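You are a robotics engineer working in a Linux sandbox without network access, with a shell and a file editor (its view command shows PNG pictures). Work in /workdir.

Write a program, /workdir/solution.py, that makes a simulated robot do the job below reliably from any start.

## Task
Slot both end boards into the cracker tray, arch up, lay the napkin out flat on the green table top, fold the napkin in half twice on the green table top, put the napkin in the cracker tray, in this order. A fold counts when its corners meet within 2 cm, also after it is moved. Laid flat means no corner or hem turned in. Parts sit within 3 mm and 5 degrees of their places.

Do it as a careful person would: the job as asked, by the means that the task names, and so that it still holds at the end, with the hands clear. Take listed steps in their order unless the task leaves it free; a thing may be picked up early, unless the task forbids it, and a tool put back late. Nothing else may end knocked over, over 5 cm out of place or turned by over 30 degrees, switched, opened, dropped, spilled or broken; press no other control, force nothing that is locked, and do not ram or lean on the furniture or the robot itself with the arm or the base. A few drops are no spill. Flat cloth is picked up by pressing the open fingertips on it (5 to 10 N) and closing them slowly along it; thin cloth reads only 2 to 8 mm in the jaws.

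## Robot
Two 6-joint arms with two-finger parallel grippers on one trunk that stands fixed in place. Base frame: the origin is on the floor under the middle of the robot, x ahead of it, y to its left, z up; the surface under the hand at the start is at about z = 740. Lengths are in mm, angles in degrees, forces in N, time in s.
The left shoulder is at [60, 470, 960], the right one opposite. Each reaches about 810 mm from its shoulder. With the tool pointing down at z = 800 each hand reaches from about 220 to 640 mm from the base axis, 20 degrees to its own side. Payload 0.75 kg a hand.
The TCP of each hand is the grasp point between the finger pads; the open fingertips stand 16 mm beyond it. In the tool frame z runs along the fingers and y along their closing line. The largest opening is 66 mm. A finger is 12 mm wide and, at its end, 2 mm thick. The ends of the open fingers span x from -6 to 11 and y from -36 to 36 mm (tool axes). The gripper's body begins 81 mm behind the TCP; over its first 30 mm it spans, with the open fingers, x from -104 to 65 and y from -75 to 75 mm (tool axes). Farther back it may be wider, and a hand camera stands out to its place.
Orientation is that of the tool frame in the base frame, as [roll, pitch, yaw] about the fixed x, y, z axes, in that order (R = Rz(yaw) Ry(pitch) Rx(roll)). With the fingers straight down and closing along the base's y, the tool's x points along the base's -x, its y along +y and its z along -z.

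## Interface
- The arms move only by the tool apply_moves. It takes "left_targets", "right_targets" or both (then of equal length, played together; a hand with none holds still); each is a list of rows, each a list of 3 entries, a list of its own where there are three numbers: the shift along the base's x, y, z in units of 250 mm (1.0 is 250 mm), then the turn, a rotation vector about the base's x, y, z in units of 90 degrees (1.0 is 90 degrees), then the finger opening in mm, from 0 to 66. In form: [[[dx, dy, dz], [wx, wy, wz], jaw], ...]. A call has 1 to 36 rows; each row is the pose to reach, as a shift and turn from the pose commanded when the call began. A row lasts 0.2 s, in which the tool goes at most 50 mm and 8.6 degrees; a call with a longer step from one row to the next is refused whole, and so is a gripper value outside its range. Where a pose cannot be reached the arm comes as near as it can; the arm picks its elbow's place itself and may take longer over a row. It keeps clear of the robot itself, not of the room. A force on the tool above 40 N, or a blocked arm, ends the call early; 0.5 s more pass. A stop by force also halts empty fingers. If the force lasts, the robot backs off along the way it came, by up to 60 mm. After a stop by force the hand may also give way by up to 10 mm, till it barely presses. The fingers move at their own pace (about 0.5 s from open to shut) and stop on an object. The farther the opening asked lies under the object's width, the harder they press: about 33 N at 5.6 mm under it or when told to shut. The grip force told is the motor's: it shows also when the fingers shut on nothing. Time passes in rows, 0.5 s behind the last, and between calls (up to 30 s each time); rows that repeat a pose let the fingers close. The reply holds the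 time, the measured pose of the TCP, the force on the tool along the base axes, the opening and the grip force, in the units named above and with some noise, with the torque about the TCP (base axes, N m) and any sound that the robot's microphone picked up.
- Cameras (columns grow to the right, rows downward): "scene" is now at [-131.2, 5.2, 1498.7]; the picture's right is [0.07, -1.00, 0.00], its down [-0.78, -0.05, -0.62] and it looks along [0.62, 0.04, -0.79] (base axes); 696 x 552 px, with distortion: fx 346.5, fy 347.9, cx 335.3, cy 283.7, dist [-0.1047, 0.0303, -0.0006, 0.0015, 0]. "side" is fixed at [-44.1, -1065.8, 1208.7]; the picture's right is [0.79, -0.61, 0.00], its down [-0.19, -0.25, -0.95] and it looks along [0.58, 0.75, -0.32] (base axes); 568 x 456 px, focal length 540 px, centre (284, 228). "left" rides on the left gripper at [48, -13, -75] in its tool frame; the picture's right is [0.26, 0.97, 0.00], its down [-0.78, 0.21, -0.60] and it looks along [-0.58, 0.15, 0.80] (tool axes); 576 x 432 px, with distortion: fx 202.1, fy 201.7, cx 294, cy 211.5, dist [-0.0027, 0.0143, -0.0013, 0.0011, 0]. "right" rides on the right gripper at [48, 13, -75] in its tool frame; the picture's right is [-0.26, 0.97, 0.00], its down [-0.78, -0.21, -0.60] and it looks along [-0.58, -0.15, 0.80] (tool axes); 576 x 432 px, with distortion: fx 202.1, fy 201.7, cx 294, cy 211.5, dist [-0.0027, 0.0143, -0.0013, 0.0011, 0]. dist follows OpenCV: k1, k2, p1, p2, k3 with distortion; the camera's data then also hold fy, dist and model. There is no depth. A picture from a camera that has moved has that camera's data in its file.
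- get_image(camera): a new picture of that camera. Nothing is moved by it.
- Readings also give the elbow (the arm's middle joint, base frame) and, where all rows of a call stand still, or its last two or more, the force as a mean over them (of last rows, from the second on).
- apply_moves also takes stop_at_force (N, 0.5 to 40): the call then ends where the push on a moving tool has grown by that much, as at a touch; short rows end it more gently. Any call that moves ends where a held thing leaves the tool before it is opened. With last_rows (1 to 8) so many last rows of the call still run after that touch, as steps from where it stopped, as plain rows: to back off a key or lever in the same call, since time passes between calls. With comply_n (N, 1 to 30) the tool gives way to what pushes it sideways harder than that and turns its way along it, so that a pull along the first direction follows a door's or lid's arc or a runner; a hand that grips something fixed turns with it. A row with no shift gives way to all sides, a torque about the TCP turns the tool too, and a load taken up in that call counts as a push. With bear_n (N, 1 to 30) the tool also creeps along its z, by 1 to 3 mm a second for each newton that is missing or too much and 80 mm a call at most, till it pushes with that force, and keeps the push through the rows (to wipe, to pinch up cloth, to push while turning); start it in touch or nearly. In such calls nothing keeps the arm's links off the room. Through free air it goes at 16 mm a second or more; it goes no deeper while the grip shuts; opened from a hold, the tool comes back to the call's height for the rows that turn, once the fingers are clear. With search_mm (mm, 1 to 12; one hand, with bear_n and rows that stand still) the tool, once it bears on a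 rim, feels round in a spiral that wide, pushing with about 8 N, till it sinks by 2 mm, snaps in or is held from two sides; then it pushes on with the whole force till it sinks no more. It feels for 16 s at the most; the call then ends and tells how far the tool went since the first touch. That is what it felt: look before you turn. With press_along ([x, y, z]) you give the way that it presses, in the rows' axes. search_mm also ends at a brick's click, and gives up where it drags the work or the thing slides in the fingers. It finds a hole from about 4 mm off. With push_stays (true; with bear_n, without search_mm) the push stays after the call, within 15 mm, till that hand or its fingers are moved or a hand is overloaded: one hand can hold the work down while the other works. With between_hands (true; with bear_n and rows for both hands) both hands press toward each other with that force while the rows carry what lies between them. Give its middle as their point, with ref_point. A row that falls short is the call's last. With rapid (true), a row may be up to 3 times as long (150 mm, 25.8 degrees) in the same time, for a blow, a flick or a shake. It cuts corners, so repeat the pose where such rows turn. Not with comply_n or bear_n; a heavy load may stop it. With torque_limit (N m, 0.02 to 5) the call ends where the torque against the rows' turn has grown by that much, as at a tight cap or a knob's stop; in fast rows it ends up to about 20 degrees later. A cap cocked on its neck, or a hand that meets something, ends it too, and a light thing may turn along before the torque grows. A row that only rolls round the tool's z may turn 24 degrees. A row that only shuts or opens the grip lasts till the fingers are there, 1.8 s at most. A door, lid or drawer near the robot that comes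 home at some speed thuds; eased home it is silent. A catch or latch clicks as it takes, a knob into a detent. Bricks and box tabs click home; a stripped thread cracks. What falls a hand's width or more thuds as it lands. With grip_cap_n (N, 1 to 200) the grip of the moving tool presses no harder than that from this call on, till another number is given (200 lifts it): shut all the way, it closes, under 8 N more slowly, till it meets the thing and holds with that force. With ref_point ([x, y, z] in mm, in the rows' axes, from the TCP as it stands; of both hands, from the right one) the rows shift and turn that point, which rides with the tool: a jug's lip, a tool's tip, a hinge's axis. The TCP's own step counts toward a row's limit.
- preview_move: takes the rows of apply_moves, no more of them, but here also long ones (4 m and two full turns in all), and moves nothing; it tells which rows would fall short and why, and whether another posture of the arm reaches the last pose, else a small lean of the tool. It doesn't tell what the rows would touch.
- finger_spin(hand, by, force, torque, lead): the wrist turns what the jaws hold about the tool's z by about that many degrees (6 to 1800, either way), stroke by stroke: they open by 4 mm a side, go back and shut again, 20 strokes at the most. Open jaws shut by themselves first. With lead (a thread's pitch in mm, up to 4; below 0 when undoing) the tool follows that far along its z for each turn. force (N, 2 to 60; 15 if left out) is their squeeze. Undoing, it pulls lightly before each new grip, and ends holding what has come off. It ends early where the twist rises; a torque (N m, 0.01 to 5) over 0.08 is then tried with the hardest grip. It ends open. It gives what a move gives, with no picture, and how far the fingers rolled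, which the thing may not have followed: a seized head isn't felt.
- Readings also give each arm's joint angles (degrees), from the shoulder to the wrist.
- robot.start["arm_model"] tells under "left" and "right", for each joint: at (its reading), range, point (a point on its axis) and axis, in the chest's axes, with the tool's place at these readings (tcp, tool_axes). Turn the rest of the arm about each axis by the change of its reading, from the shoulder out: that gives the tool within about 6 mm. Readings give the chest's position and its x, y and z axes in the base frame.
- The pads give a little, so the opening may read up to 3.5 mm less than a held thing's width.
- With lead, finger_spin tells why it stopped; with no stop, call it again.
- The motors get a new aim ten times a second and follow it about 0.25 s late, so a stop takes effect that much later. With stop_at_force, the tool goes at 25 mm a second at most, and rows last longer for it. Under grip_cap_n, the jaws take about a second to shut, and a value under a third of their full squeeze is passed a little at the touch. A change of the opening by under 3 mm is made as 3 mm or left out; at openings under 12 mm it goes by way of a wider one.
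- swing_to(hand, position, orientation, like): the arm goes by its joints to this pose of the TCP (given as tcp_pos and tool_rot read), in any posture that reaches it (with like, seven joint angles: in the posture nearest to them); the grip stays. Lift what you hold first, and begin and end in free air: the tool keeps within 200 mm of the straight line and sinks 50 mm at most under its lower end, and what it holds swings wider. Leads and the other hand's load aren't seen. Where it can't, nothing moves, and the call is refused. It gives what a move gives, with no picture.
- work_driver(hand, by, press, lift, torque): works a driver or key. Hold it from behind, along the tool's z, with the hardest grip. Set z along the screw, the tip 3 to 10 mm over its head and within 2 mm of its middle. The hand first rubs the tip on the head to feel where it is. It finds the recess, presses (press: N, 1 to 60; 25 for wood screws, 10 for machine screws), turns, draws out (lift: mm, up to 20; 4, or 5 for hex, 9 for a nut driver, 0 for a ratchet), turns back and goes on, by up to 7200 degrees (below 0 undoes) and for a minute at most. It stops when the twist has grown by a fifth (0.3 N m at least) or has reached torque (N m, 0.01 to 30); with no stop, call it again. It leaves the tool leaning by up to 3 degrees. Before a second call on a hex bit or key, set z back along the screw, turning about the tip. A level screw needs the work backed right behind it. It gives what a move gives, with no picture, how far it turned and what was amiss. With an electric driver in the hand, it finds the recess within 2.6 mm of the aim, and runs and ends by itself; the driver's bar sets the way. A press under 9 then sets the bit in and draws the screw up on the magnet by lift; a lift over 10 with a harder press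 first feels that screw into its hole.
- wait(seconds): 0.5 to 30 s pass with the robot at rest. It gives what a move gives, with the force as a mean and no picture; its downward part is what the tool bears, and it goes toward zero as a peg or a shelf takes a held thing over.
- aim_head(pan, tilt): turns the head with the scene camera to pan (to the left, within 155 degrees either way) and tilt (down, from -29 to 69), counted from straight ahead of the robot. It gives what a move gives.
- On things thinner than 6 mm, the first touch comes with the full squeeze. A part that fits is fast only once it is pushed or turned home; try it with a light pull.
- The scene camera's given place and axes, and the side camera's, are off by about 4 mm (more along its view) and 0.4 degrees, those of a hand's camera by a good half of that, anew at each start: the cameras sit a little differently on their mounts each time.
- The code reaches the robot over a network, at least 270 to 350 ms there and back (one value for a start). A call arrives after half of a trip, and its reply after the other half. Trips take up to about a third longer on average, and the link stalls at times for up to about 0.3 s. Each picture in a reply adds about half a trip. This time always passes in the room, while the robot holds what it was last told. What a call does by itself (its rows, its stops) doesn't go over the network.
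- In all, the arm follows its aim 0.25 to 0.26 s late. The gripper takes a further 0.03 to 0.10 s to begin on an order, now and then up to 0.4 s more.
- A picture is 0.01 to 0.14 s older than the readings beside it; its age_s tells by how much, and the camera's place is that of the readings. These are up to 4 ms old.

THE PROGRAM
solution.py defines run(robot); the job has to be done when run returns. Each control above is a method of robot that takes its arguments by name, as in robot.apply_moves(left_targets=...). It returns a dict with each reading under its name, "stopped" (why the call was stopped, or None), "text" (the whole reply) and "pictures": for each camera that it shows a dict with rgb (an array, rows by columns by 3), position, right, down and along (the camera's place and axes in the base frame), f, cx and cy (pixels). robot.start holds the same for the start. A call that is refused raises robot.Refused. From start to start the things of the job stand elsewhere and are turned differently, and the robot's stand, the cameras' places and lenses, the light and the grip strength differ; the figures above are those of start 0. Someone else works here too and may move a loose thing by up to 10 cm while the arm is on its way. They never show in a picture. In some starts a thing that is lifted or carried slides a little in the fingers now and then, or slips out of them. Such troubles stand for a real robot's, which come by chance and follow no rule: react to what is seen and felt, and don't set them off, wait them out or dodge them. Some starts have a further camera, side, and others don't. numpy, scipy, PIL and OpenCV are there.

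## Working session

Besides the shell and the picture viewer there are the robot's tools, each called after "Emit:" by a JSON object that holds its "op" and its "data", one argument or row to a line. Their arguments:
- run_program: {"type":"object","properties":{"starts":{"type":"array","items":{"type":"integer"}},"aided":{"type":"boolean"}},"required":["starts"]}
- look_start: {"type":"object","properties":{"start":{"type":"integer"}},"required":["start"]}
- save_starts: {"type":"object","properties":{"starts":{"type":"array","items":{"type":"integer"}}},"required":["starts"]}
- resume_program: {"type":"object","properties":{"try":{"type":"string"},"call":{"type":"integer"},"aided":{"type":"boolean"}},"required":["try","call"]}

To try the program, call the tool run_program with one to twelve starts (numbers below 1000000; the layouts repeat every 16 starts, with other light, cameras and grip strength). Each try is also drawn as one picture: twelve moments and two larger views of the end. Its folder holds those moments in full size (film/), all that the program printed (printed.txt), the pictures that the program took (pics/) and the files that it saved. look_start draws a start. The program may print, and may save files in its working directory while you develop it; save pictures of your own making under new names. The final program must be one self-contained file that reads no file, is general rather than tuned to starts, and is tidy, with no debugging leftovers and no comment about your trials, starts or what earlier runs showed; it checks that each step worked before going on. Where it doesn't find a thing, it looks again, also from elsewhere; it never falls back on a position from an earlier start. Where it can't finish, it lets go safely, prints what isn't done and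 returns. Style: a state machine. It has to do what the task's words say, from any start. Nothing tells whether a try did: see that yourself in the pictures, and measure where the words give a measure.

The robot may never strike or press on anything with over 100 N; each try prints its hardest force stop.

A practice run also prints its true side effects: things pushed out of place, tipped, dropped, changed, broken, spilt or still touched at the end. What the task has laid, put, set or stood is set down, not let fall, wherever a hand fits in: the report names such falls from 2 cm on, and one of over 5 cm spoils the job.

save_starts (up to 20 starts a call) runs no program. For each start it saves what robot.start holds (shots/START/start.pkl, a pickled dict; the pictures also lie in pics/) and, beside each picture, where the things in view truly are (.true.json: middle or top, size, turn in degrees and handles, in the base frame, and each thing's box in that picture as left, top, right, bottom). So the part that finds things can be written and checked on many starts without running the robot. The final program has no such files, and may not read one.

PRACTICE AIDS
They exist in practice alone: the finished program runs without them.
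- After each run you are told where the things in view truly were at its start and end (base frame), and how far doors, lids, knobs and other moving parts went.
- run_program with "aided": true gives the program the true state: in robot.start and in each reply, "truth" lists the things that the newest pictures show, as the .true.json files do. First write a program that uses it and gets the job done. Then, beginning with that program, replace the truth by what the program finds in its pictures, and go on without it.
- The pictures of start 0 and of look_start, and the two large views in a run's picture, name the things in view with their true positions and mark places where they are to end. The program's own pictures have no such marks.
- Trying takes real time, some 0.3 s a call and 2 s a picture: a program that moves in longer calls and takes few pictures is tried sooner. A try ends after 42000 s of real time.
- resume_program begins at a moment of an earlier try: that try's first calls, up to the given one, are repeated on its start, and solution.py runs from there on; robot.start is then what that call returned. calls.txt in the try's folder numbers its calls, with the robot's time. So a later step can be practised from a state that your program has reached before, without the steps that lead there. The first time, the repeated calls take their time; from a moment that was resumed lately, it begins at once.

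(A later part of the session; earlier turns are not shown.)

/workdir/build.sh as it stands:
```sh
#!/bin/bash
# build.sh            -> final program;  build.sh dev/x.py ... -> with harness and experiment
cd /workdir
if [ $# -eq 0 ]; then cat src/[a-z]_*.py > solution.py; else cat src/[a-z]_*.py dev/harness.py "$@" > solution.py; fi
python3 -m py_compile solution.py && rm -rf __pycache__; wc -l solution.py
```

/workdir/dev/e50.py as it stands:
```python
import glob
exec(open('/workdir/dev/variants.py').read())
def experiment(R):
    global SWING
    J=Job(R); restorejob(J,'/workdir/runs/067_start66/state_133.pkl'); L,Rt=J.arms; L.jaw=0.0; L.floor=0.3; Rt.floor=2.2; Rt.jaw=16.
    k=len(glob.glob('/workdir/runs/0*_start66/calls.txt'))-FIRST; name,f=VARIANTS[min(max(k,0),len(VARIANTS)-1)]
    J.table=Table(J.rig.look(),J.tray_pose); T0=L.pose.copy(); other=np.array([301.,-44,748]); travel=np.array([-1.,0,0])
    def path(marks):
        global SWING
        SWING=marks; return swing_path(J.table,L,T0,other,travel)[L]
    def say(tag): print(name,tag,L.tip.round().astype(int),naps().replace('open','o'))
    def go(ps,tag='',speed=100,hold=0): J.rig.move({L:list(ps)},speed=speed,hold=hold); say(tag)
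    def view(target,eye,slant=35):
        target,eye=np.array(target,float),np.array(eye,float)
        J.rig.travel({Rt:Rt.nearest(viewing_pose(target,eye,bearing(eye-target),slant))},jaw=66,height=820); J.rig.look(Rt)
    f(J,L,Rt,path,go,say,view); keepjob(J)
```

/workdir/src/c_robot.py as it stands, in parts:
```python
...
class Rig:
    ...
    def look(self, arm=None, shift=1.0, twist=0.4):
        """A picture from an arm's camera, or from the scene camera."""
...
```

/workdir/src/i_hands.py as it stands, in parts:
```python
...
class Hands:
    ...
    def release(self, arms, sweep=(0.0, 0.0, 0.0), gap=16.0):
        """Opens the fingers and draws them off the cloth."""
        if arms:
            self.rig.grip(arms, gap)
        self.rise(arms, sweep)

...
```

```bash
cd /workdir; cat dev/harness.py; cat dev/trace.py
```

```text
# ================= dev harness (not part of the final program)
import pickle, time, traceback, os, sys
np.set_printoptions(precision=1, suppress=True, linewidth=200)
def _strip(r):
    r = dict(r)
    if r.get("pictures"): r["pictures"] = {k: {a: b for a, b in p.items() if a != "rgb"} for k, p in r["pictures"].items()}
    return r
class Recorder:
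    def __init__(s, robot):
        s._r, s.start, s.Refused = robot, robot.start, robot.Refused
        s.log = [("start", {}, _strip(robot.start), 0)]; s.truth = robot.start.get("truth"); s.t0 = time.time(); s.time = robot.start.get("time", 0)
        s.out = open("dev.txt", "w")
    def __getattr__(s, name):
        def f(**k):
            t = time.time()
            try: r = getattr(s._r, name)(**k)
            except s.Refused as e:
                s.log.append((name, k, {"refused": str(e)}, time.time() - t)); s.note("REFUSED", name, str(e)[:300]); raise
            s.log.append((name, k, _strip(r), time.time() - t))
            if r.get("truth"): s.truth = r["truth"]
            s.time = r.get("time", s.time)
            if r.get("stopped"): s.note("  stopped:", str(r["stopped"])[:200])
            for l in r.get("text", "").split("\n"):
                if "reach" in l or "sound" in l or "heard" in l: s.note("  text:", l[:200])
            return r
        return f
    def thing(s, name): return [t for t in s.truth or [] if t["name"] == name and "centre" in t]
    def note(s, *a):
        print("[%d t%.0f r%.0f]" % (len(s.log) - 1, s.time, time.time() - s.t0), *a, file=s.out); s.out.flush()
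    def save(s): pickle.dump(s.log, open("log.pkl", "wb"))
R = None
def note(*a): R.note(*a)
def keep(rig, extra=None):
    pickle.dump(dict(head=rig.head_error, extra=extra, arms={a.name: (a.offsets, a.mount, a.side, a.jaw) for a in (rig.left, rig.right)}), open("state_%d.pkl" % (len(R.log) - 1), "wb"))
    R.note("kept state")
def restore(rig, path):
    d = pickle.load(open(path, "rb")); rig.head_error = d["head"]; rig.head_doubt=(1.0,0.12)
    for a in (rig.left, rig.right): a.offsets, a.mount, a.side, a.jaw = d["arms"][a.name]
    return d["extra"]
def run(robot):
    global R
    R = Recorder(robot)
    try: experiment(R)
    except Exception:
        R.note(traceback.format_exc()); print(traceback.format_exc()[-150:])
    finally:
        R.save(); print("calls", len(R.log) - 1, "sim %.0f real %.0f" % (R.time, time.time() - R.t0))
def safe(f,*a,**k):
    try: f(*a,**k)
    except Exception as e: note('HOOK FAILED',repr(e))
def wrapm(owner,name,after=None,before=None):
    f=getattr(owner,name) if not isinstance(owner,dict) else owner[name]
    def g(*a,**k):
        if before: safe(before,*a,**k)
        try: r=f(*a,**k)
        except Setback as e:
            note('SETBACK in',name,e); raise
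        if after: safe(after,r,*a,**k)
        return r
    if isinstance(owner,dict): owner[name]=g
    else: setattr(owner,name,g)
def tb():
    return [(t['name'][:5],t['centre'],t['yaw'],t['tilt']) for n in ('cracker tray','end board') for t in R.thing(n)]
def keepjob(J):
    d=dict(head=J.rig.head_error,arms={a.name:(a.offsets,a.mount,a.side,a.jaw) for a in (J.left,J.right)},floor=(J.left.floor,J.right.floor),
      tray=None if J.tray is None else J.tray[0].frame.world,extra=None if J.tray is None else J.tray[0].frame.world,grip=J.joiner.grip,
      vars={k:v for k,v in vars(J).items() if k not in('rig','arms','left','right','joiner','hands','tray','table','cloth','plan')})
    try: pickle.dump(d,open('state_%d.pkl'%(len(R.log)-1),'wb'))
    except Exception as e: note('keep failed',e)
    R.save()
def restorejob(J,path):
    d=pickle.load(open(path,'rb')); restore(J.rig,path); vars(J).update(d.get('vars',{}))
    J.visits={**dict.fromkeys(STATES,0),**J.visits}; J.setbacks={**dict.fromkeys(STATES,0),**J.setbacks}
    J.tray=tray_bodies(d['extra'],J.seated); J.joiner.grip=d.get('grip'); J.left.floor,J.right.floor=d.get('floor',(0,0))
def trace_states():
    for n in STATES:
        wrapm(Job,n,before=lambda J,n=n:(note('=====',n),keepjob(J)))
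def watch_after(r,J,shots,free,others=()):
    held=[b for b in free if b.frame.parent is shots[0].hand]
    D=inverse(J.drift)@J.arm.pose
    note('watch',(r*100).round().tolist(),'drift',D[:3,3]-J.arm.pose[:3,3],turn_vector(J.drift[:3,:3].T))
    note('   fit',[(b.frame.world[:3,3].round(1).tolist(),round(yaw_of(b.frame.world),1)) for b in free],[b.frame.play.change for b in held],'true',tb())
wrapm(Joiner,'measure',watch_after)
wrapm(Joiner,'go',lambda r,J,path,**k:note('go err',(inverse(J.drift)@J.arm.pose)[:3,3]-path[-1][:3,3],turn_vector((inverse(J.drift)@J.arm.pose)[:3,:3]@path[-1][:3,:3].T),'F',J.arm.force,'gap',J.arm.gap))
wrapm(Joiner,'take',lambda r,J,*a:note('took gap',J.arm.gap,'F',J.arm.force,J.grip[:3,3],tb()))
wrapm(Joiner,'pull',lambda r,J,*a:note('pulled',tb()))
wrapm(Joiner,'lift',lambda r,J,*a:note('lifted',J.arm.gap,tb()))
wrapm(Joiner,'seat',lambda r,J,*a:note('seated',tb()))
wrapm(globals(),'plan_pull',lambda r,*a:note('plan pull',r[0][1,3],yaw_of(r[0])))
wrapm(globals(),'calibrate',lambda r,rig,sc,views,t:note('calib',len(views),r[:3,3],yaw_of(r),rig.left.offsets,rig.right.offsets,tb()))
trace_states()
def nap():
    n=R.thing('napkin')
    return (n[0]['own_corners'],'top',n[0]['top_z'],'open',n[0]['lies_open']) if n else ('unseen',)
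def naps():
    n=R.thing('napkin')
    if not n: return 'unseen'
    C=np.array(n[0]['own_corners']); D=spatial.distance.pdist(C)
    return ' '.join('(%d,%d,%d)'%(c[0],c[1],c[2]-740) for c in C)+' top %d open %.2f d %s'%(n[0]['top_z']-740,n[0]['lies_open'],np.sort(D).round().astype(int))
def st(arms): return ' '.join('%s tip %s F %s gap %.1f fl %.1f'%(a.name[0],a.tip.round(),a.force.round(),a.gap,a.floor) for a in arms)
def view_after(r,J):
    c=J.cloth; note('VIEW',naps(),'stowed',J.table.stowed is not None,'near',J.table.near)
    if c is not None: note('   cloth',c.corners[:,:2].round().astype(int).tolist(),'len',c.lengths.round(),'blunt',c.blunt.round(),'rag',c.ragged.round(),'area %.2f skew %.0f flaws %.1f'%(c.share,c.skew,c.flaws()))
wrapm(Job,'view_napkin',view_after)
wrapm(Hands,'pinch',lambda r,H,poses,*a:note('pinch',st(poses),naps()))
wrapm(Hands,'follow',lambda r,H,paths,*a,**k:note('follow',st(paths),naps()))
wrapm(Hands,'release',lambda r,H,arms,*a,**k:note('released',naps()))
wrapm(Hands,'draw',lambda r,H,paths,*a,**k:note('drawn',naps()))
wrapm(Hands,'unpinch',lambda r,H,arms,*a,**k:note('unpinched',naps()))
wrapm(Hands,'stretch',lambda r,H,a,b:(note('stretched',st([a,b]),'span %.0f'%np.linalg.norm(a.tip-b.tip)),H.rig.look()))
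def posenote(poses): return ' '.join('%s %s yaw %.0f lean %.0f%s'%(a.name[0],tip_of(T)[:2].round(),tool_yaw(T),math.degrees(math.acos(min(-T[2,2],1))),' askew'*bool(askew(T))) for a,T in poses.items())
wrapm(Hands,'take',before=lambda H,poses,*a,**k:note('take',posenote(poses)))
wrapm(Hands,'draw',before=lambda H,S:note('stroke',*['%s by %s'%(posenote({a:P[0]}),(tip_of(P[-1])-tip_of(P[0]))[:2].round()) for a,P in S.items()]))
def laynote(lay): return 'end %s line %d travel %s run %d'%(lay.end[:2],lay.line,lay.travel[:2],lay.run)
wrapm(globals(),'plan_opening',lambda r,t,p,h,way:note('lay',laynote(r[0]),'FLIP' if r[0].way!=way else '',posenote({a:P[-1] for a,P in r[1].items()})))
wrapm(globals(),'plan_fold',lambda r,*a:note('lay',r and laynote(r[1])))
wrapm(Cloth,'edges',lambda r,*a:note('edges',[(round(float(c),1),a[:2].astype(int).tolist(),b[:2].astype(int).tolist()) for c,a,b in r[:3]]))
wrapm(Job,'inspect',lambda r,J:note('END',naps(),tb()))
wrapm(Hands,'lay_out',lambda r,H,paths,*a:note('laid out',naps()))
wrapm(Hands,"bear",lambda r,H,rows,f,**k:note('  bear',f,*['%s tip %s tilt %.1f gap %.1f'%(a.name[0],a.tip.round(1),tilt_of(a.pose),a.gap) for a in rows],naps()[-22:]))
wrapm(globals(),'find_corner',lambda r,s,c,o:note('corner',c,'->',r,'out',o[:2]))
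wrapm(Hands,'twist',lambda r,H,*a:note('twisted',naps()),before=lambda H,a,A,B:note('twist',posenote({a:A}),posenote({a:B})))
wrapm(Hands,"bite",lambda r,H,P,pin,arm,*a:H.rig.look(arm),before=lambda H,P,*a:note("bite",posenote(P)))
wrapm(Hands,'tips',lambda r,H,a,*k:note('sight',r[0][:2],'spread %.0f'%r[1],naps()))
wrapm(Hands,'straddle',lambda r,H,a,T,g,*o:note('straddled miss',(a.tip-g)[:2],naps()))
wrapm(Hands,"gather",before=lambda H,P,*a:note("gather",posenote(P)))
wrapm(Hands,'smooth',lambda r,H,*a:note('smoothed',naps()),before=lambda H,a,A,B:note('smooth',posenote({a:A}),posenote({a:B})))
wrapm(globals(),'plan_tidy',lambda r,t,a,c,o,s:note('plan_tidy',r and (posenote({a:r[0]}),r[1])))
wrapm(Job,'tidy',lambda r,J:note('END',naps(),tb()))
  071 result (CLEAN, unaided; 90 min): OK 80(11) 84(10) 85(18.5) 88(17) 90(15) 91(16) 93(13); FAIL 83 (27, unseen), 86 (35, unseen), 89 (91: corner folded back unseen), 81 (layout 1 never flat), 95 (board slipped out, lies on table). = 7/12
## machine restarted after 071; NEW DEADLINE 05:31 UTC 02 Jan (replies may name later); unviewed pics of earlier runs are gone
PLAN (17:30): (B) fold study batch: stepwise swing logs + right-hand pictures, re-swing while K2 is still held, forced nudges; (A) fallen-board recovery; (C) layout 1/7; 86 = tidy accepted seen 23 (slant .65 too small); 83 = top layers short along a hem (no outline evidence)
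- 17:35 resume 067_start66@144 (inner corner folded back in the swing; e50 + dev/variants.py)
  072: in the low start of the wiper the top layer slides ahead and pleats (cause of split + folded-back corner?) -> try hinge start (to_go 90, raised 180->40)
```

```bash
cd /workdir; for d in 072 073 074 075; do for f in runs/${d}_start66*; do echo $f; cat $f/dev.txt | cut -c1-220; done; done; ls runs | tail -20; ls runs/075_start66/pics
```

```text
runs/072_start66
runs/073_start66
runs/074_start66
runs/075_start66
067_start79
068_start64
069_start64
070_start64
071_start80
071_start81
071_start83
071_start84
071_start85
071_start86
071_start88
071_start89
071_start90
071_start91
071_start93
071_start95
072_start66
073_start66
074_start66
075_start66
181_scene.json
181_scene.png
```

```bash
cd /workdir; sed -n 58,135p src/j_job.py; cat src/g_cloth.py
```

```text
    @property
    def tray_pose(self):
        return self.tray[0].frame.world

    def search(self, find, name):
        """What find makes of a scene picture; as long as that is None, the head looks from another direction."""
        for _ in GAZES:
            found = find(self.rig.look())
            if found is not None:
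                return found
            self.gaze = (self.gaze + 1) % len(GAZES)
            self.rig.call("aim_head", pan=GAZES[self.gaze][0], tilt=GAZES[self.gaze][1])
        raise Setback(f"{name} is not to be seen")

    def track_tray(self, shot):
        """Brings the tray's place up to date; returns the picture if that shows it."""
        if self.tray is not None:
            tray = tray_bodies(self.tray_pose, self.seated)
            if best_fit([shot], [tray], outline=(5, 3), edge=(2, 1.5))[1] > 0.55:
                self.tray = tray
                return shot
        T = find_tray(shot, self.seated)
        if T is None:
            return None
        self.tray = tray_bodies(T, self.seated)
        return shot

    def view_napkin(self):
        """Looks at the table with the hands out of the way; the cloth is None if the napkin is all in the tray."""
        def find(shot):
            table = self.track_tray(shot) and Table(shot, self.tray_pose)
            return table if table and (table.cloth is not None or table.stowed is not None or table.draped) else None

        self.rig.park(*self.arms)
        self.table = self.search(find, "the napkin")
        self.cloth = None if self.table.cloth is None else Cloth(self.table)
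        self.home = free_middle(self.table)
        return self.table, self.cloth

    def orient(self):
        """Finds the tray, and calibrates both arms and all cameras on it."""
        rig, left, right = self.rig, self.left, self.right
        rig.park(left, right)
        rig.call("aim_head", pan=GAZES[self.gaze][0], tilt=GAZES[self.gaze][1])
        self.search(self.track_tray, "the tray")
        tray = self.tray_pose
        middle, views = tray[:3, 3] + UP * 20, []
        for group in ([(right, middle + [-80, -40, 350], 180, 8), (left, [380, 330, 1000], 90, 52)],
                      [(right, middle + [-60, 230, 260], 90, 48)],
                      [(right, middle + [40, -120, 280], 90, 0), (left, [450, 150, 1000], 45, 50)],
                      [(right, middle + [-100, -200, 300], 230, 45), (left, [330, 20, 1000], 100, 45)]):
            rig.travel({arm: arm.nearest(viewing_pose(middle, np.array(eye), yaw, slant)) for arm, eye, yaw, slant in group})
            for arm, *_ in group:
                shot = rig.look(arm, 15, 5)
                mount = measure_mount(shot, arm)
                if fit([shot], [Body(TRAY, Frame(tray))], outline=(40, 30, 20, 10, 5)).min() > 0.5:
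                    views.append((arm, arm.q.copy(), shot, mount))
        rig.park(left, right)
        self.tray = tray_bodies(calibrate(rig, rig.look(), views, tray), ())
        return "fetch_board"

    # ------------------------------------------------------------ the boards

    def fetch_board(self):
        """Takes the nearest board out of the rack."""
        def find(shot):
            rack = self.track_tray(shot) and find_rack(shot, [-1, 1][len(self.seated):], self.tray)
            return rack and (rack, Table(shot, self.tray_pose))

        self.rig.park(self.right)
        rack, table = self.search(find, "the rack")
        self.slot = max({-1, 1} - set(self.seated), key=lambda side: apart(self.tray_pose @ slot_pose(side), rack[0].frame.world)[0])
        rack = self.joiner.take(rack, *plan_fetch(self.right, rack, self.tray, self.slot), self.tray)
        move, T = plan_pull(self.right, rack, self.joiner.grip, self.tray, table, self.rack_moved)
        if not np.allclose(move, pose()):
            self.joiner.pull(T)
            self.rack_moved = self.rack_moved @ move


# ---------------------------------------------------------------- the napkin as the scene camera shows it

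SIDE, CHECK_PERIOD = 340.0, 29.8
RIGHT_HEM, FAR_HEM, LEFT_HEM, NEAR_HEM = range(4)
FLAT_BLUNTNESS = (9.0, 7.0, 7.0, 9.0)


class Cloth:
    """The napkin's outline on the table, the four straight sides that fit it best, and the run of its checks."""

    def __init__(self, table):
        self.chart = table.chart
        self.outline = self.find_outline(table)
        mask = np.zeros(table.cloth.shape, np.uint8)
        mask = cv2.fillPoly(mask, [np.round(self.chart.cells(self.outline)[:, ::-1] * 16).astype(np.int32)], 1, shift=4) > 0
        self.points = self.chart.place(np.argwhere(mask))
        self.share = cv2.contourArea(self.outline[:, :2].astype(np.float32)) / SIDE ** 2
        self.middle = self.points.mean(axis=0)
        self.depth = self.chart.cell * (depth_in(mask) - np.where(mask, 1, 0))
        self.hull = np.sort(spatial.ConvexHull(self.outline[:, :2]).vertices)
        self.grain = self.find_grain(table.yellow, mask)
        self.corners, self.ragged = self.fit_sides()
        sides = np.roll(self.corners, -1, axis=0) - self.corners
        self.lengths = np.linalg.norm(sides, axis=1)
        self.normals = np.array([unit(sides[k - 1] - sides[k - 3]) for k in range(4)])
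        self.blunt = spatial.distance.cdist(self.corners, self.outline).min(axis=1)
        self.peaks = self.outline[(self.outline @ (self.corners - np.roll(self.corners, 2, axis=0)).T).argmax(axis=0)]
        self.skew = np.linalg.norm(self.corners[0] - self.corners[2]) - np.linalg.norm(self.corners[1] - self.corners[3])

    def find_outline(self, table):
        """Points round the cloth, counter-clockwise, where the picture's red falls off most steeply."""
        contour = max(cv2.findContours(table.cloth.astype(np.uint8), cv2.RETR_LIST, cv2.CHAIN_APPROX_NONE)[0], key=len)
        contour = contour[:, 0, ::-1].copy()
        rough = self.chart.place(contour if cv2.contourArea(contour, oriented=True) > 0 else contour[::-1])
        rough = ndimage.gaussian_filter1d(rough, 1.0, axis=0, mode="wrap")
        outward = np.cross(ndimage.gaussian_filter1d(rough, 2.0, axis=0, order=1, mode="wrap"), UP)
        outward /= np.linalg.norm(outward, axis=1, keepdims=True) + 1e-9
        steps = np.arange(-8.0, 4.1)
        red = self.chart.value(table.red, (rough[:, None] + steps[:, None] * outward[:, None]).reshape(-1, 3))
        fall = np.maximum(-np.diff(red.reshape(len(rough), -1), axis=1), 0) ** 2 + 1e-5
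        fall = ndimage.gaussian_filter1d(fall, 1.0, axis=0, mode="wrap")
        return rough + outward * (fall @ (steps[1:] - 0.5) / fall.sum(axis=1))[:, None]

    def find_grain(self, yellow, mask):
        """Per cell a complex number: its angle is four times the checks' bearing, its size (to 1) how plain they are."""
        window = ndimage.find_objects(mask.astype(np.uint8))[0]
        inside, x, y = grown(mask, -1)[window], self.chart.x[window], self.chart.y[window]

        def mean(image):
            return cv2.GaussianBlur((image * inside).astype(np.float32), (0, 0), 17 / self.chart.cell)

        weight = mean(1.0) + 1e-3
        signal, grain = yellow[window] - mean(yellow[window]) / weight, np.zeros(mask.shape, complex)
        for angle in range(0, 180, 10):
            phase = 2 * math.pi / CHECK_PERIOD * (x * heading(angle)[0] + y * heading(angle)[1])
            power = mean(signal * np.cos(phase)) ** 2 + mean(signal * np.sin(phase)) ** 2
            grain[window] += power * np.exp(4j * math.radians(angle))
        grain[window] /= weight * mean(signal ** 2) + 1e-6
        return grain

    def fit_sides(self):
        """Corners (counter-clockwise from near right), and how far the outline strays from the side after each."""
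        yaw = wrap(cv2.minAreaRect(self.outline[self.hull, :2].astype(np.float32))[2], 90)
        normals = np.array([heading(yaw - 90 + 90 * k) for k in range(4)])
        behind = (self.outline @ normals.T).max(axis=0) - self.outline @ normals.T
        lines, ragged = [], []
        for k, normal in enumerate(normals):
            along = np.cross(UP, normal)
            points = self.outline[behind.argmin(axis=1) == k]
            if len(points) < 8:
                points = self.outline[np.argsort(behind[:, k])[:8]]
            u, v = points @ along, points @ normal
            slope, level = 0.0, np.percentile(v, 70)
            for scale in (12, 6, 3, 2):
                slope, level = np.polyfit(u, v, 1, w=1 / (1 + ((v - slope * u - level) / scale) ** 2))
            slope = np.clip(slope, -0.6, 0.6)
            lines.append(np.r_[(normal - slope * along)[:2], level])
            ragged.append(np.percentile(np.abs(v - slope * u - level), 97))
        lines = np.array(lines)
        corners = [np.linalg.solve(lines[[k - 1, k], :2], lines[[k - 1, k], 2]) for k in range(4)]
        return np.c_[corners, np.full(4, TABLE_Z)], np.array(ragged)

    @property
    def nearly_open(self):
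        return self.share > 0.8 and self.lengths.min() > 260 and self.blunt.max() < 45

    @property
    def tuck(self):
        """How much of the napkin's length is missing at the near hem, on the worse side."""
        return max(SIDE + 6 - self.lengths[0] + self.blunt[0], SIDE + 6 - self.lengths[2] + self.blunt[3])

    def worst_hem(self, suspect):
        """The hem that seems most turned in. Missing length is put down to the hem on the suspect side, or else the near one."""
        bent, short = np.maximum(self.blunt - 4, 0), np.maximum(SIDE + 3 - self.lengths, 0)
        need = bent + np.roll(bent, -1) + np.maximum(self.ragged - 5, 0) + 0.5 * np.maximum(np.roll(short, 1), np.roll(short, -1))
        return np.argmax((need + 0.5) * np.where(self.normals @ suspect > 0.7, 1.6, 1) * [0.8, 0.7, 0.8, 1])

    @property
    def ears(self):
        """The corners of which just the tip is missing from the outline, as when a crease holds it upright."""
        return [k for k in range(4) if 1 <= self.blunt[k] / FLAT_BLUNTNESS[k] < 2]

    def flaws(self, excused=()):
        """How far the napkin is from lying flat and square, leaving some corners aside; under 1 it does."""
        return max((SIDE + 6 - self.lengths.min()) / 10, max(np.delete(self.blunt / FLAT_BLUNTNESS, list(excused)), default=0),
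                   self.ragged.max() / (12 + 2 * len(excused)), abs(self.skew) / 16, (1.03 - self.share) / 0.04)

    @property
    def folded(self):
        """Whether the outline is that of the napkin folded twice, with no layer standing far out."""
        return (np.abs(self.lengths - SIDE / 2 - 6).max() < 26 and self.ragged.max() < 23 and self.blunt.max() < 34
                and abs(self.skew) < 28)

    def corner_toward(self, direction):
        """The corner that points this way most nearly, and the direction in which it does."""
        k = np.argmax(self.corners @ direction)
        return self.corners[k], unit(self.corners[k] - self.corners[k - 2])

    def tips(self):
        """Indices of the outline's points at which its convex hull turns."""
        kept = self.hull
        while len(kept) > 3:
            before, here, after = (self.outline[np.roll(kept, step)] for step in (1, 0, -1))
            areas = np.cross(here - before, after - here)[:, 2]
            if np.min(areas / np.linalg.norm(after - before, axis=1)) > 6:
                break
            kept = np.delete(kept, np.argmin(areas / np.linalg.norm(after - before, axis=1)))
        return kept

    def edges(self, leading):
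        """(cost, start, end) of stretches of the outline, counter-clockwise; the more like a whole hem, the cheaper."""
        found = []
        for i, j in itertools.permutations(self.tips(), 2):
            a, b = self.outline[i], self.outline[j]
            length, along = np.linalg.norm(b - a), unit(b - a)
            outward = np.cross(along, UP)
            off = (np.roll(self.outline, -i, axis=0)[:(j - i) % len(self.outline) + 1] - a) @ outward
            if not 140 < length < 420 or off.max() > 50:
                continue
            strip = a + np.linspace(0.1, 0.9, 12)[:, None] * (b - a) - 16 * outward
            turned = (self.grain * np.exp(-4j * math.radians(bearing(along)))).real
            beyond = np.mean(np.abs((self.points[::7] - (a + b) / 2) @ along) > length / 2 + 10)
            found.append((abs(length - SIDE) / (20 if self.nearly_open else 45) + np.mean(np.maximum(off, -0.6 * off)) / 5 + 6 * beyond
                          + 2.5 * (1 - min(self.chart.value(turned, strip).mean(), 1)) + 2 * max(outward @ leading, 0), a, b))
        return sorted(found, key=lambda edge: edge[0])

    def spot(self, target, along, gap, margin):
        """The point nearest the target at which both open fingertips stand this far inside the outline."""
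        steps = np.arange(-90, 91, 2.0)
        points = (target + np.stack(np.meshgrid(steps, steps, [0.0]), axis=-1)).reshape(-1, 3)
        depth = [self.chart.value(self.depth, points + part * gap / 2 * heading(along)) for part in (-1, 0, 1)]
        points = points[np.min(depth, axis=0) >= margin]
        return points[np.linalg.norm(points - target, axis=1).argmin()] if len(points) else None


def find_hem(shot, point, outward):
    """(normal, distance from the origin) of the cloth's outermost edge near a point on its level; or None."""
    u, v = np.meshgrid(np.arange(-26, 27, 2.0), np.arange(-24, 24.1, 0.5), indexing="ij")
    along = np.cross(UP, outward)
    pixels = shot.pixels((point + u[..., None] * along + v[..., None] * outward).reshape(-1, 3)).reshape(*u.shape, 2)
    cloth = np.clip((shot.sample(shot.red, pixels) - 0.04) / 0.09, 0, 1)
    seen = shot.clear(pixels) & (shot.sample(shot.light, pixels) > 0.2)
    step = ndimage.correlate1d(cloth, np.array([1, 1, 1, 0, -1, -1, -1]) / 3, axis=1)
    step = np.where(ndimage.minimum_filter1d(seen, 7, axis=1), step, 0)
    rows = np.flatnonzero(step.max(axis=1) > 0.45)
    if len(rows) < 8:
        return None
    u, v = u[rows, 0], v[0, step[rows].argmax(axis=1)]
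    slope, level = 0.0, np.median(v)
    for scale in (4.0, 2.0, 1.5):
        slope, level = np.polyfit(u, v, 1, w=1 / (1 + ((v - slope * u - level) / scale) ** 2))
    normal = outward - np.clip(slope, -0.2, 0.2) * along
    return normal, normal @ point + level


def find_corner(shot, corner, outward):
    """Where the two hems meet in a close view of a corner that is expected here and points this way; or None."""
    normals = [rot_z(side) @ outward for side in (45, -45)]
    for _ in range(2):
        hems = [find_hem(shot, corner - 34 * other, normal) for normal, other in (normals, normals[::-1])]
        if None in hems:
            return None
        corner = np.r_[np.linalg.solve([normal[:2] for normal, _ in hems], [level for _, level in hems]), corner[2]]
    return corner


def find_tips(shot, corner, outward):
    """The two outermost tips of the layers at a corner that is expected here and points this way; or None."""
    ahead, aside = np.meshgrid(np.arange(-60, 40, 0.5), np.arange(-55, 55.1, 0.5), indexing="ij")
    points = corner + ahead[..., None] * outward + aside[..., None] * np.cross(UP, outward)
    pixels = shot.pixels(points.reshape(-1, 3)).reshape(*ahead.shape, 2)
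    red, yellow, light = (shot.sample(image, pixels) for image in (shot.red, shot.yellow, shot.light))
    wood = cv2.GaussianBlur((red - np.interp(yellow, *GINGHAM_COLOURS)).astype(np.float32), (0, 0), 1.5) > 0.055
    parts = patches(grown(grown((red > 0.085) & ~wood & (light > 0.2) & shot.clear(pixels), -3), 3))
    cloth = max(parts, key=lambda part: np.sum(part & (yellow > 0.3)), default=None)
    if cloth is None or np.sum(cloth & (yellow > 0.3)) < 400:
        return None
    return np.array([points[cloth][np.argmax((ahead + slant * aside)[cloth])] for slant in (-0.65, 0.65)])
```

```bash
cd /workdir; ls -la runs/072_start66 runs/073_start66 runs/075_start66; cat runs/072_start66/printed.txt runs/073_start66/printed.txt runs/074_start66/printed.txt runs/075_start66/printed.txt | cut -c1-200
```

```text
runs/072_start66:
total 1352
drwxr-xr-x   4 agent agent    4096 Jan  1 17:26 .
drwxr-xr-x 200 agent agent    4096 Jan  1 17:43 ..
-rw-r--r--   1 agent agent    4049 Jan  1  1970 calls.txt
-rw-r--r--   1 agent agent       0 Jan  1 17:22 dev.txt
drwxr-xr-x   2 agent agent    4096 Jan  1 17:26 film
-rw-r--r--   1 agent agent 1097561 Jan  1  1970 film.png
-rw-r--r--   1 agent agent  110334 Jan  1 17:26 log.pkl
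drwxr-xr-x   2 agent agent    4096 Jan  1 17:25 pics
-rw-r--r--   1 agent agent    1372 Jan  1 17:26 printed.txt
-rw-r--r--   1 agent agent  146951 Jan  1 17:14 solution.py
-rw-r--r--   1 agent agent    2377 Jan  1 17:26 state_36.pkl

runs/073_start66:
total 944
drwxr-xr-x   4 agent agent   4096 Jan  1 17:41 .
drwxr-xr-x 200 agent agent   4096 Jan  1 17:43 ..
-rw-r--r--   1 agent agent   3479 Jan  1  1970 calls.txt
-rw-r--r--   1 agent agent      0 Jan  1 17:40 dev.txt
drwxr-xr-x   2 agent agent   4096 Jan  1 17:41 film
-rw-r--r--   1 agent agent 746955 Jan  1  1970 film.png
-rw-r--r--   1 agent agent  38928 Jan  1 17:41 log.pkl
drwxr-xr-x   2 agent agent   4096 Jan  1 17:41 pics
-rw-r--r--   1 agent agent    587 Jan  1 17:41 printed.txt
-rw-r--r--   1 agent agent 146983 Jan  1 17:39 solution.py
-rw-r--r--   1 agent agent   2377 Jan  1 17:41 state_11.pkl

runs/075_start66:
total 944
drwxr-xr-x   4 agent agent   4096 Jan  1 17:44 .
drwxr-xr-x 200 agent agent   4096 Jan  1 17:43 ..
-rw-r--r--   1 agent agent   3343 Jan  1  1970 calls.txt
-rw-r--r--   1 agent agent      0 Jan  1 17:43 dev.txt
drwxr-xr-x   2 agent agent   4096 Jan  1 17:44 film
-rw-r--r--   1 agent agent 759836 Jan  1  1970 film.png
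-rw-r--r--   1 agent agent  25776 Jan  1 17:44 log.pkl
drwxr-xr-x   2 agent agent   4096 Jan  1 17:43 pics
-rw-r--r--   1 agent agent    467 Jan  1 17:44 printed.txt
-rw-r--r--   1 agent agent 146983 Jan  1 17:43 solution.py
-rw-r--r--   1 agent agent   2384 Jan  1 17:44 state_5.pkl
steps 135 [392 212 759] (466,276,1) (456,-62,1) (461,-68,1) (479,215,4) top 37 o 0.45 d [  8  62 278 284 338 344]
steps 120 [416 183 765] (468,277,1) (456,-63,1) (460,-70,2) (495,164,1) top 43 o 0.43 d [  8 116 230 237 340 347]
steps 105 [428 149 768] (476,270,1) (455,-66,1) (459,-73,2) (499,123,1) top 45 o 0.41 d [  8 149 194 200 337 343]
steps 90 [433 116 773] (497,245,11) (453,-69,1) (457,-77,2) (503,117,10) top 51 o 0.39 d [  9 128 193 200 317 325]
steps 75 [426  82 784] (519,193,1) (453,-69,1) (457,-77,2) (496,115,13) top 61 o 0.37 d [  9  82 189 196 270 277]
steps 60 [417  56 794] (529,145,1) (453,-69,1) (457,-77,2) (496,81,23) top 71 o 0.36 d [  9  75 158 164 227 233]
steps 45 [399  31 804] (530,85,1) (453,-70,1) (457,-77,2) (482,31,15) top 81 o 0.34 d [  8  74 106 112 173 178]
steps 7 [333 -22 803] (479,-36,5) (452,-71,1) (454,-80,2) (462,-30,10) top 80 o 0.28 d [ 9 19 43 44 51 51]
steps landed [303 -46 749] (457,-71,3) (444,-75,1) (444,-85,2) (432,-55,8) top 31 o 0.26 d [10 14 19 24 30 33]
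steps back [394 212 765] (530,145,1) (442,-76,1) (442,-86,2) (503,101,1) top 42 o 0.42 d [ 10  52 187 197 238 247]
steps 7 [331 -21 804] (475,-41,1) (442,-76,1) (442,-86,2) (448,11,14) top 81 o 0.29 d [10 48 56 60 88 98]
steps landed [305 -48 755] (460,-75,3) (442,-76,1) (442,-86,2) (436,-28,7) top 34 o 0.26 d [10 18 21 49 53 59]
calls 36 sim 396 real 187
H1 (90, 90) [372 185 833] (445,281,16) (457,-61,1) (462,-67,2) (432,270,20) top 111 o 0.41 d [  8  17 332 339 343 349]
H1 (88, 52) [413 135 818] (485,236,4) (457,-61,1) (462,-67,2) (478,220,4) top 95 o 0.38 d [  8  17 282 287 298 304]
H1 (60, 40) [414  62 804] (522,140,1) (457,-61,1) (462,-67,2) (513,130,1) top 81 o 0.36 d [  8  13 199 203 211 216]
H1 7 [333 -22 804] (472,-46,2) (457,-61,1) (461,-67,5) (458,-47,3) top 80 o 0.27 d [ 8 14 14 20 21 24]
H1 landed [303 -45 750] (450,-80,2) (446,-67,1) (449,-74,2) (425,-80,2) top 29 o 0.25 d [ 6  8 14 25 25 25]
calls 11 sim 360 real 69
H2 (55, 70) [401  92 827] (510,159,5) (457,-61,1) (462,-67,2) (490,129,1) top 105 o 0.36 d [  8  36 193 198 226 231]
H2 7 [333 -23 804] (473,-43,2) (457,-62,1) (461,-67,5) (456,-44,3) top 81 o 0.27 d [ 8 17 18 24 25 27]
H2 landed [303 -45 747] (452,-79,3) (445,-68,1) (448,-75,2) (426,-77,3) top 26 o 0.25 d [ 6  8 13 21 22 26]
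calls 4 sim 351 real 34
H3 (88, 22) [430 110 773] (485,245,1) (457,-61,1) (462,-67,2) (469,212,1) top 51 o 0.38 d [  8  37 273 279 307 313]
H3 (60, 28) [415  51 785] (527,142,2) (457,-61,1) (462,-67,2) (502,141,1) top 63 o 0.36 d [  8  25 207 212 215 219]
H3 7 [334 -23 804] (474,-43,3) (457,-62,1) (461,-67,5) (461,-19,3) top 81 o 0.27 d [ 8 26 27 27 43 48]
H3 landed [304 -44 750] (456,-75,4) (448,-66,1) (451,-72,2) (431,-46,2) top 29 o 0.26 d [ 6  7 12 26 33 38]
calls 5 sim 352 real 36
```

```bash
cd /workdir; cat > dev/variants.py <<'E'
FIRST=5
def steps(marks,stops,pics=(),speed=100):
    def v(J,L,Rt,path,go,say,view):
        P=path(marks); i=0; say('start')
        for j in stops:
            go(P[i:j+1],str(marks[j]),speed); i=j+1
        go(P[i:],'landed',speed)
        J.hands.release([L],np.array([-14.,0,0])); J.rig.look(); say('released')
    return v
UPP=((90,160),(90,135),(90,110),(90,90),(90,70))
A=UPP+((88,52),(75,42),(60,40),(45,40),(30,40),(20,40),(8,40),(4,40),(4,26),(4,13),(3,4))
B=UPP+((85,56),(72,52),(58,52),(45,52),(30,52),(15,52),(1,52),(1,35),(1,20),(1,4))
C=UPP+((75,68),(60,66),(45,66),(30,66),(15,66),(2,66),(2,45),(2,22),(2,4))
D=UPP+((88,52),(75,42),(60,40),(45,40),(30,40),(20,40),(11,38),(10,24),(9,12),(3,5))
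VARIANTS=[('A',steps(A,(12,))),('B',steps(B,(11,))),('C',steps(C,(10,))),('D',steps(D,(11,13)))]
E
./build.sh dev/trace.py dev/e50.py
```

```text
2810 solution.py
```

Emit:
{"op": "resume_program", "data": {
  "try": "067_start66",
  "call": 144,
  "aided": true
}}

```text
start 66: the program ran to its end; ended at 353 s after 6 calls; force stops 0; side effects: none; picture: runs/076_start66/film.png
truly, at the start (base frame, mm): cracker tray middle [420.0, -344.0, 761.0], turned 176.0 degrees; end board middle [635.0, -310.0, 775.0], turned -120.0 degrees; end board middle [673.0, -332.0, 775.0], turned -120.0 degrees; napkin middle [454.0, 333.0, 758.0], its own corners [[426.0, 385.0, 741.0], [341.0, 343.0, 741.0], [533.0, 252.0, 741.0], [528.0, 413.0, 743.0]], 29% lying open; green table top top [595.0, 40.0, 740.0], turned -90.0 degrees; cracker tray top [420.0, -344.0, 748.0], turned 176.0 degrees; pineapple pulp bundle middle [365.0, -740.0, 763.0], turned -90.0 degrees; small saucer middle [365.0, -740.0, 748.0], turned -90.0 degrees; juice glass middle [345.0, -855.0, 765.0], turned -90.0 degrees; wooden piston middle [400.0, -635.0, 763.0], turned -90.0 degrees; perforated sleeve middle [535.0, -665.0, 775.0], turned -90.0 degrees; juice pan middle [519.0, -815.0, 753.0], turned -90.0 degrees; press frame middle [472.0, -1040.0, 858.0], turned -90.0 degrees
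truly, at the end (base frame, mm): cracker tray middle [418.0, -344.0, 761.0], turned 177.0 degrees; end board middle [413.0, -459.0, 777.0], turned -3.0 degrees; end board middle [426.0, -228.0, 777.0], turned -3.0 degrees; napkin middle [375.0, 16.0, 744.0], its own corners [[462.0, -67.0, 742.0], [450.0, -66.0, 741.0], [454.0, -72.0, 742.0], [443.0, -45.0, 742.0]], 26% lying open; green table top top [595.0, 40.0, 740.0], turned -90.0 degrees; cracker tray top [418.0, -344.0, 748.0], turned 177.0 degrees; wooden piston middle [400.0, -635.0, 763.0], turned -90.0 degrees; pineapple pulp bundle middle [365.0, -740.0, 763.0], turned -90.0 degrees; small saucer middle [365.0, -740.0, 748.0], turned -90.0 degrees; perforated sleeve middle [535.0, -665.0, 775.0], turned -90.0 degrees; leaflet middle [723.0, 115.0, 873.0], turned -78.0 degrees
A start [299 263 744] (457,283,1) (457,-62,1) (462,-67,2) (460,280,2) top 23 o 0.51 d [  4   7 342 345 347 350]
A (4, 40) [323 -27 799] (466,-52,2) (457,-62,1) (461,-67,3) (455,-37,3) top 76 o 0.27 d [ 7 13 16 19 25 31]
A landed [312 -46 752] (465,-66,1) (450,-66,1) (454,-72,2) (444,-45,2) top 31 o 0.27 d [ 7 13 15 22 29 30]
A released [293 -41 818] (462,-67,2) (450,-66,1) (454,-72,2) (443,-45,2) top 19 o 0.26 d [ 7  9 12 22 29 29]
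calls 6 sim 353 real 47
```

```bash
cd /workdir; ls -d runs/0*_start66
```

```text
runs/067_start66
runs/072_start66
runs/073_start66
runs/074_start66
runs/075_start66
runs/076_start66
```

Emit:
{"op": "resume_program", "data": {
  "try": "067_start66",
  "call": 144,
  "aided": true
}}

```text
start 66: the program ran to its end; ended at 354 s after 6 calls; force stops 0; side effects: none; picture: runs/077_start66/film.png
truly, at the start (base frame, mm): cracker tray middle [420.0, -344.0, 761.0], turned 176.0 degrees; end board middle [635.0, -310.0, 775.0], turned -120.0 degrees; end board middle [673.0, -332.0, 775.0], turned -120.0 degrees; napkin middle [454.0, 333.0, 758.0], its own corners [[426.0, 385.0, 741.0], [341.0, 343.0, 741.0], [533.0, 252.0, 741.0], [528.0, 413.0, 743.0]], 29% lying open; green table top top [595.0, 40.0, 740.0], turned -90.0 degrees; cracker tray top [420.0, -344.0, 748.0], turned 176.0 degrees; pineapple pulp bundle middle [365.0, -740.0, 763.0], turned -90.0 degrees; small saucer middle [365.0, -740.0, 748.0], turned -90.0 degrees; juice glass middle [345.0, -855.0, 765.0], turned -90.0 degrees; wooden piston middle [400.0, -635.0, 763.0], turned -90.0 degrees; perforated sleeve middle [535.0, -665.0, 775.0], turned -90.0 degrees; juice pan middle [519.0, -815.0, 753.0], turned -90.0 degrees; press frame middle [472.0, -1040.0, 858.0], turned -90.0 degrees
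truly, at the end (base frame, mm): cracker tray middle [418.0, -344.0, 761.0], turned 177.0 degrees; end board middle [413.0, -459.0, 777.0], turned -3.0 degrees; end board middle [426.0, -228.0, 777.0], turned -3.0 degrees; napkin middle [375.0, 16.0, 745.0], its own corners [[456.0, -70.0, 744.0], [452.0, -64.0, 741.0], [456.0, -70.0, 743.0], [440.0, -47.0, 743.0]], 26% lying open; green table top top [595.0, 40.0, 740.0], turned -90.0 degrees; cracker tray top [418.0, -344.0, 748.0], turned 177.0 degrees; wooden piston middle [400.0, -635.0, 763.0], turned -90.0 degrees; pineapple pulp bundle middle [365.0, -740.0, 763.0], turned -90.0 degrees; small saucer middle [365.0, -740.0, 748.0], turned -90.0 degrees; perforated sleeve middle [535.0, -665.0, 775.0], turned -90.0 degrees
B start [299 263 744] (457,283,1) (457,-62,1) (462,-67,2) (460,280,2) top 23 o 0.51 d [  4   7 342 345 347 350]
B (1, 52) [325 -18 813] (456,-46,5) (457,-61,1) (461,-67,3) (444,-38,3) top 90 o 0.27 d [ 7 15 16 22 26 34]
B landed [308 -45 753] (458,-69,2) (452,-64,1) (456,-70,2) (440,-47,3) top 31 o 0.26 d [ 2  7  8 21 28 28]
B released [290 -43 817] (456,-70,4) (452,-64,1) (456,-70,3) (440,-47,3) top 36 o 0.26 d [ 1  7  8 21 28 28]
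calls 6 sim 353 real 46
```

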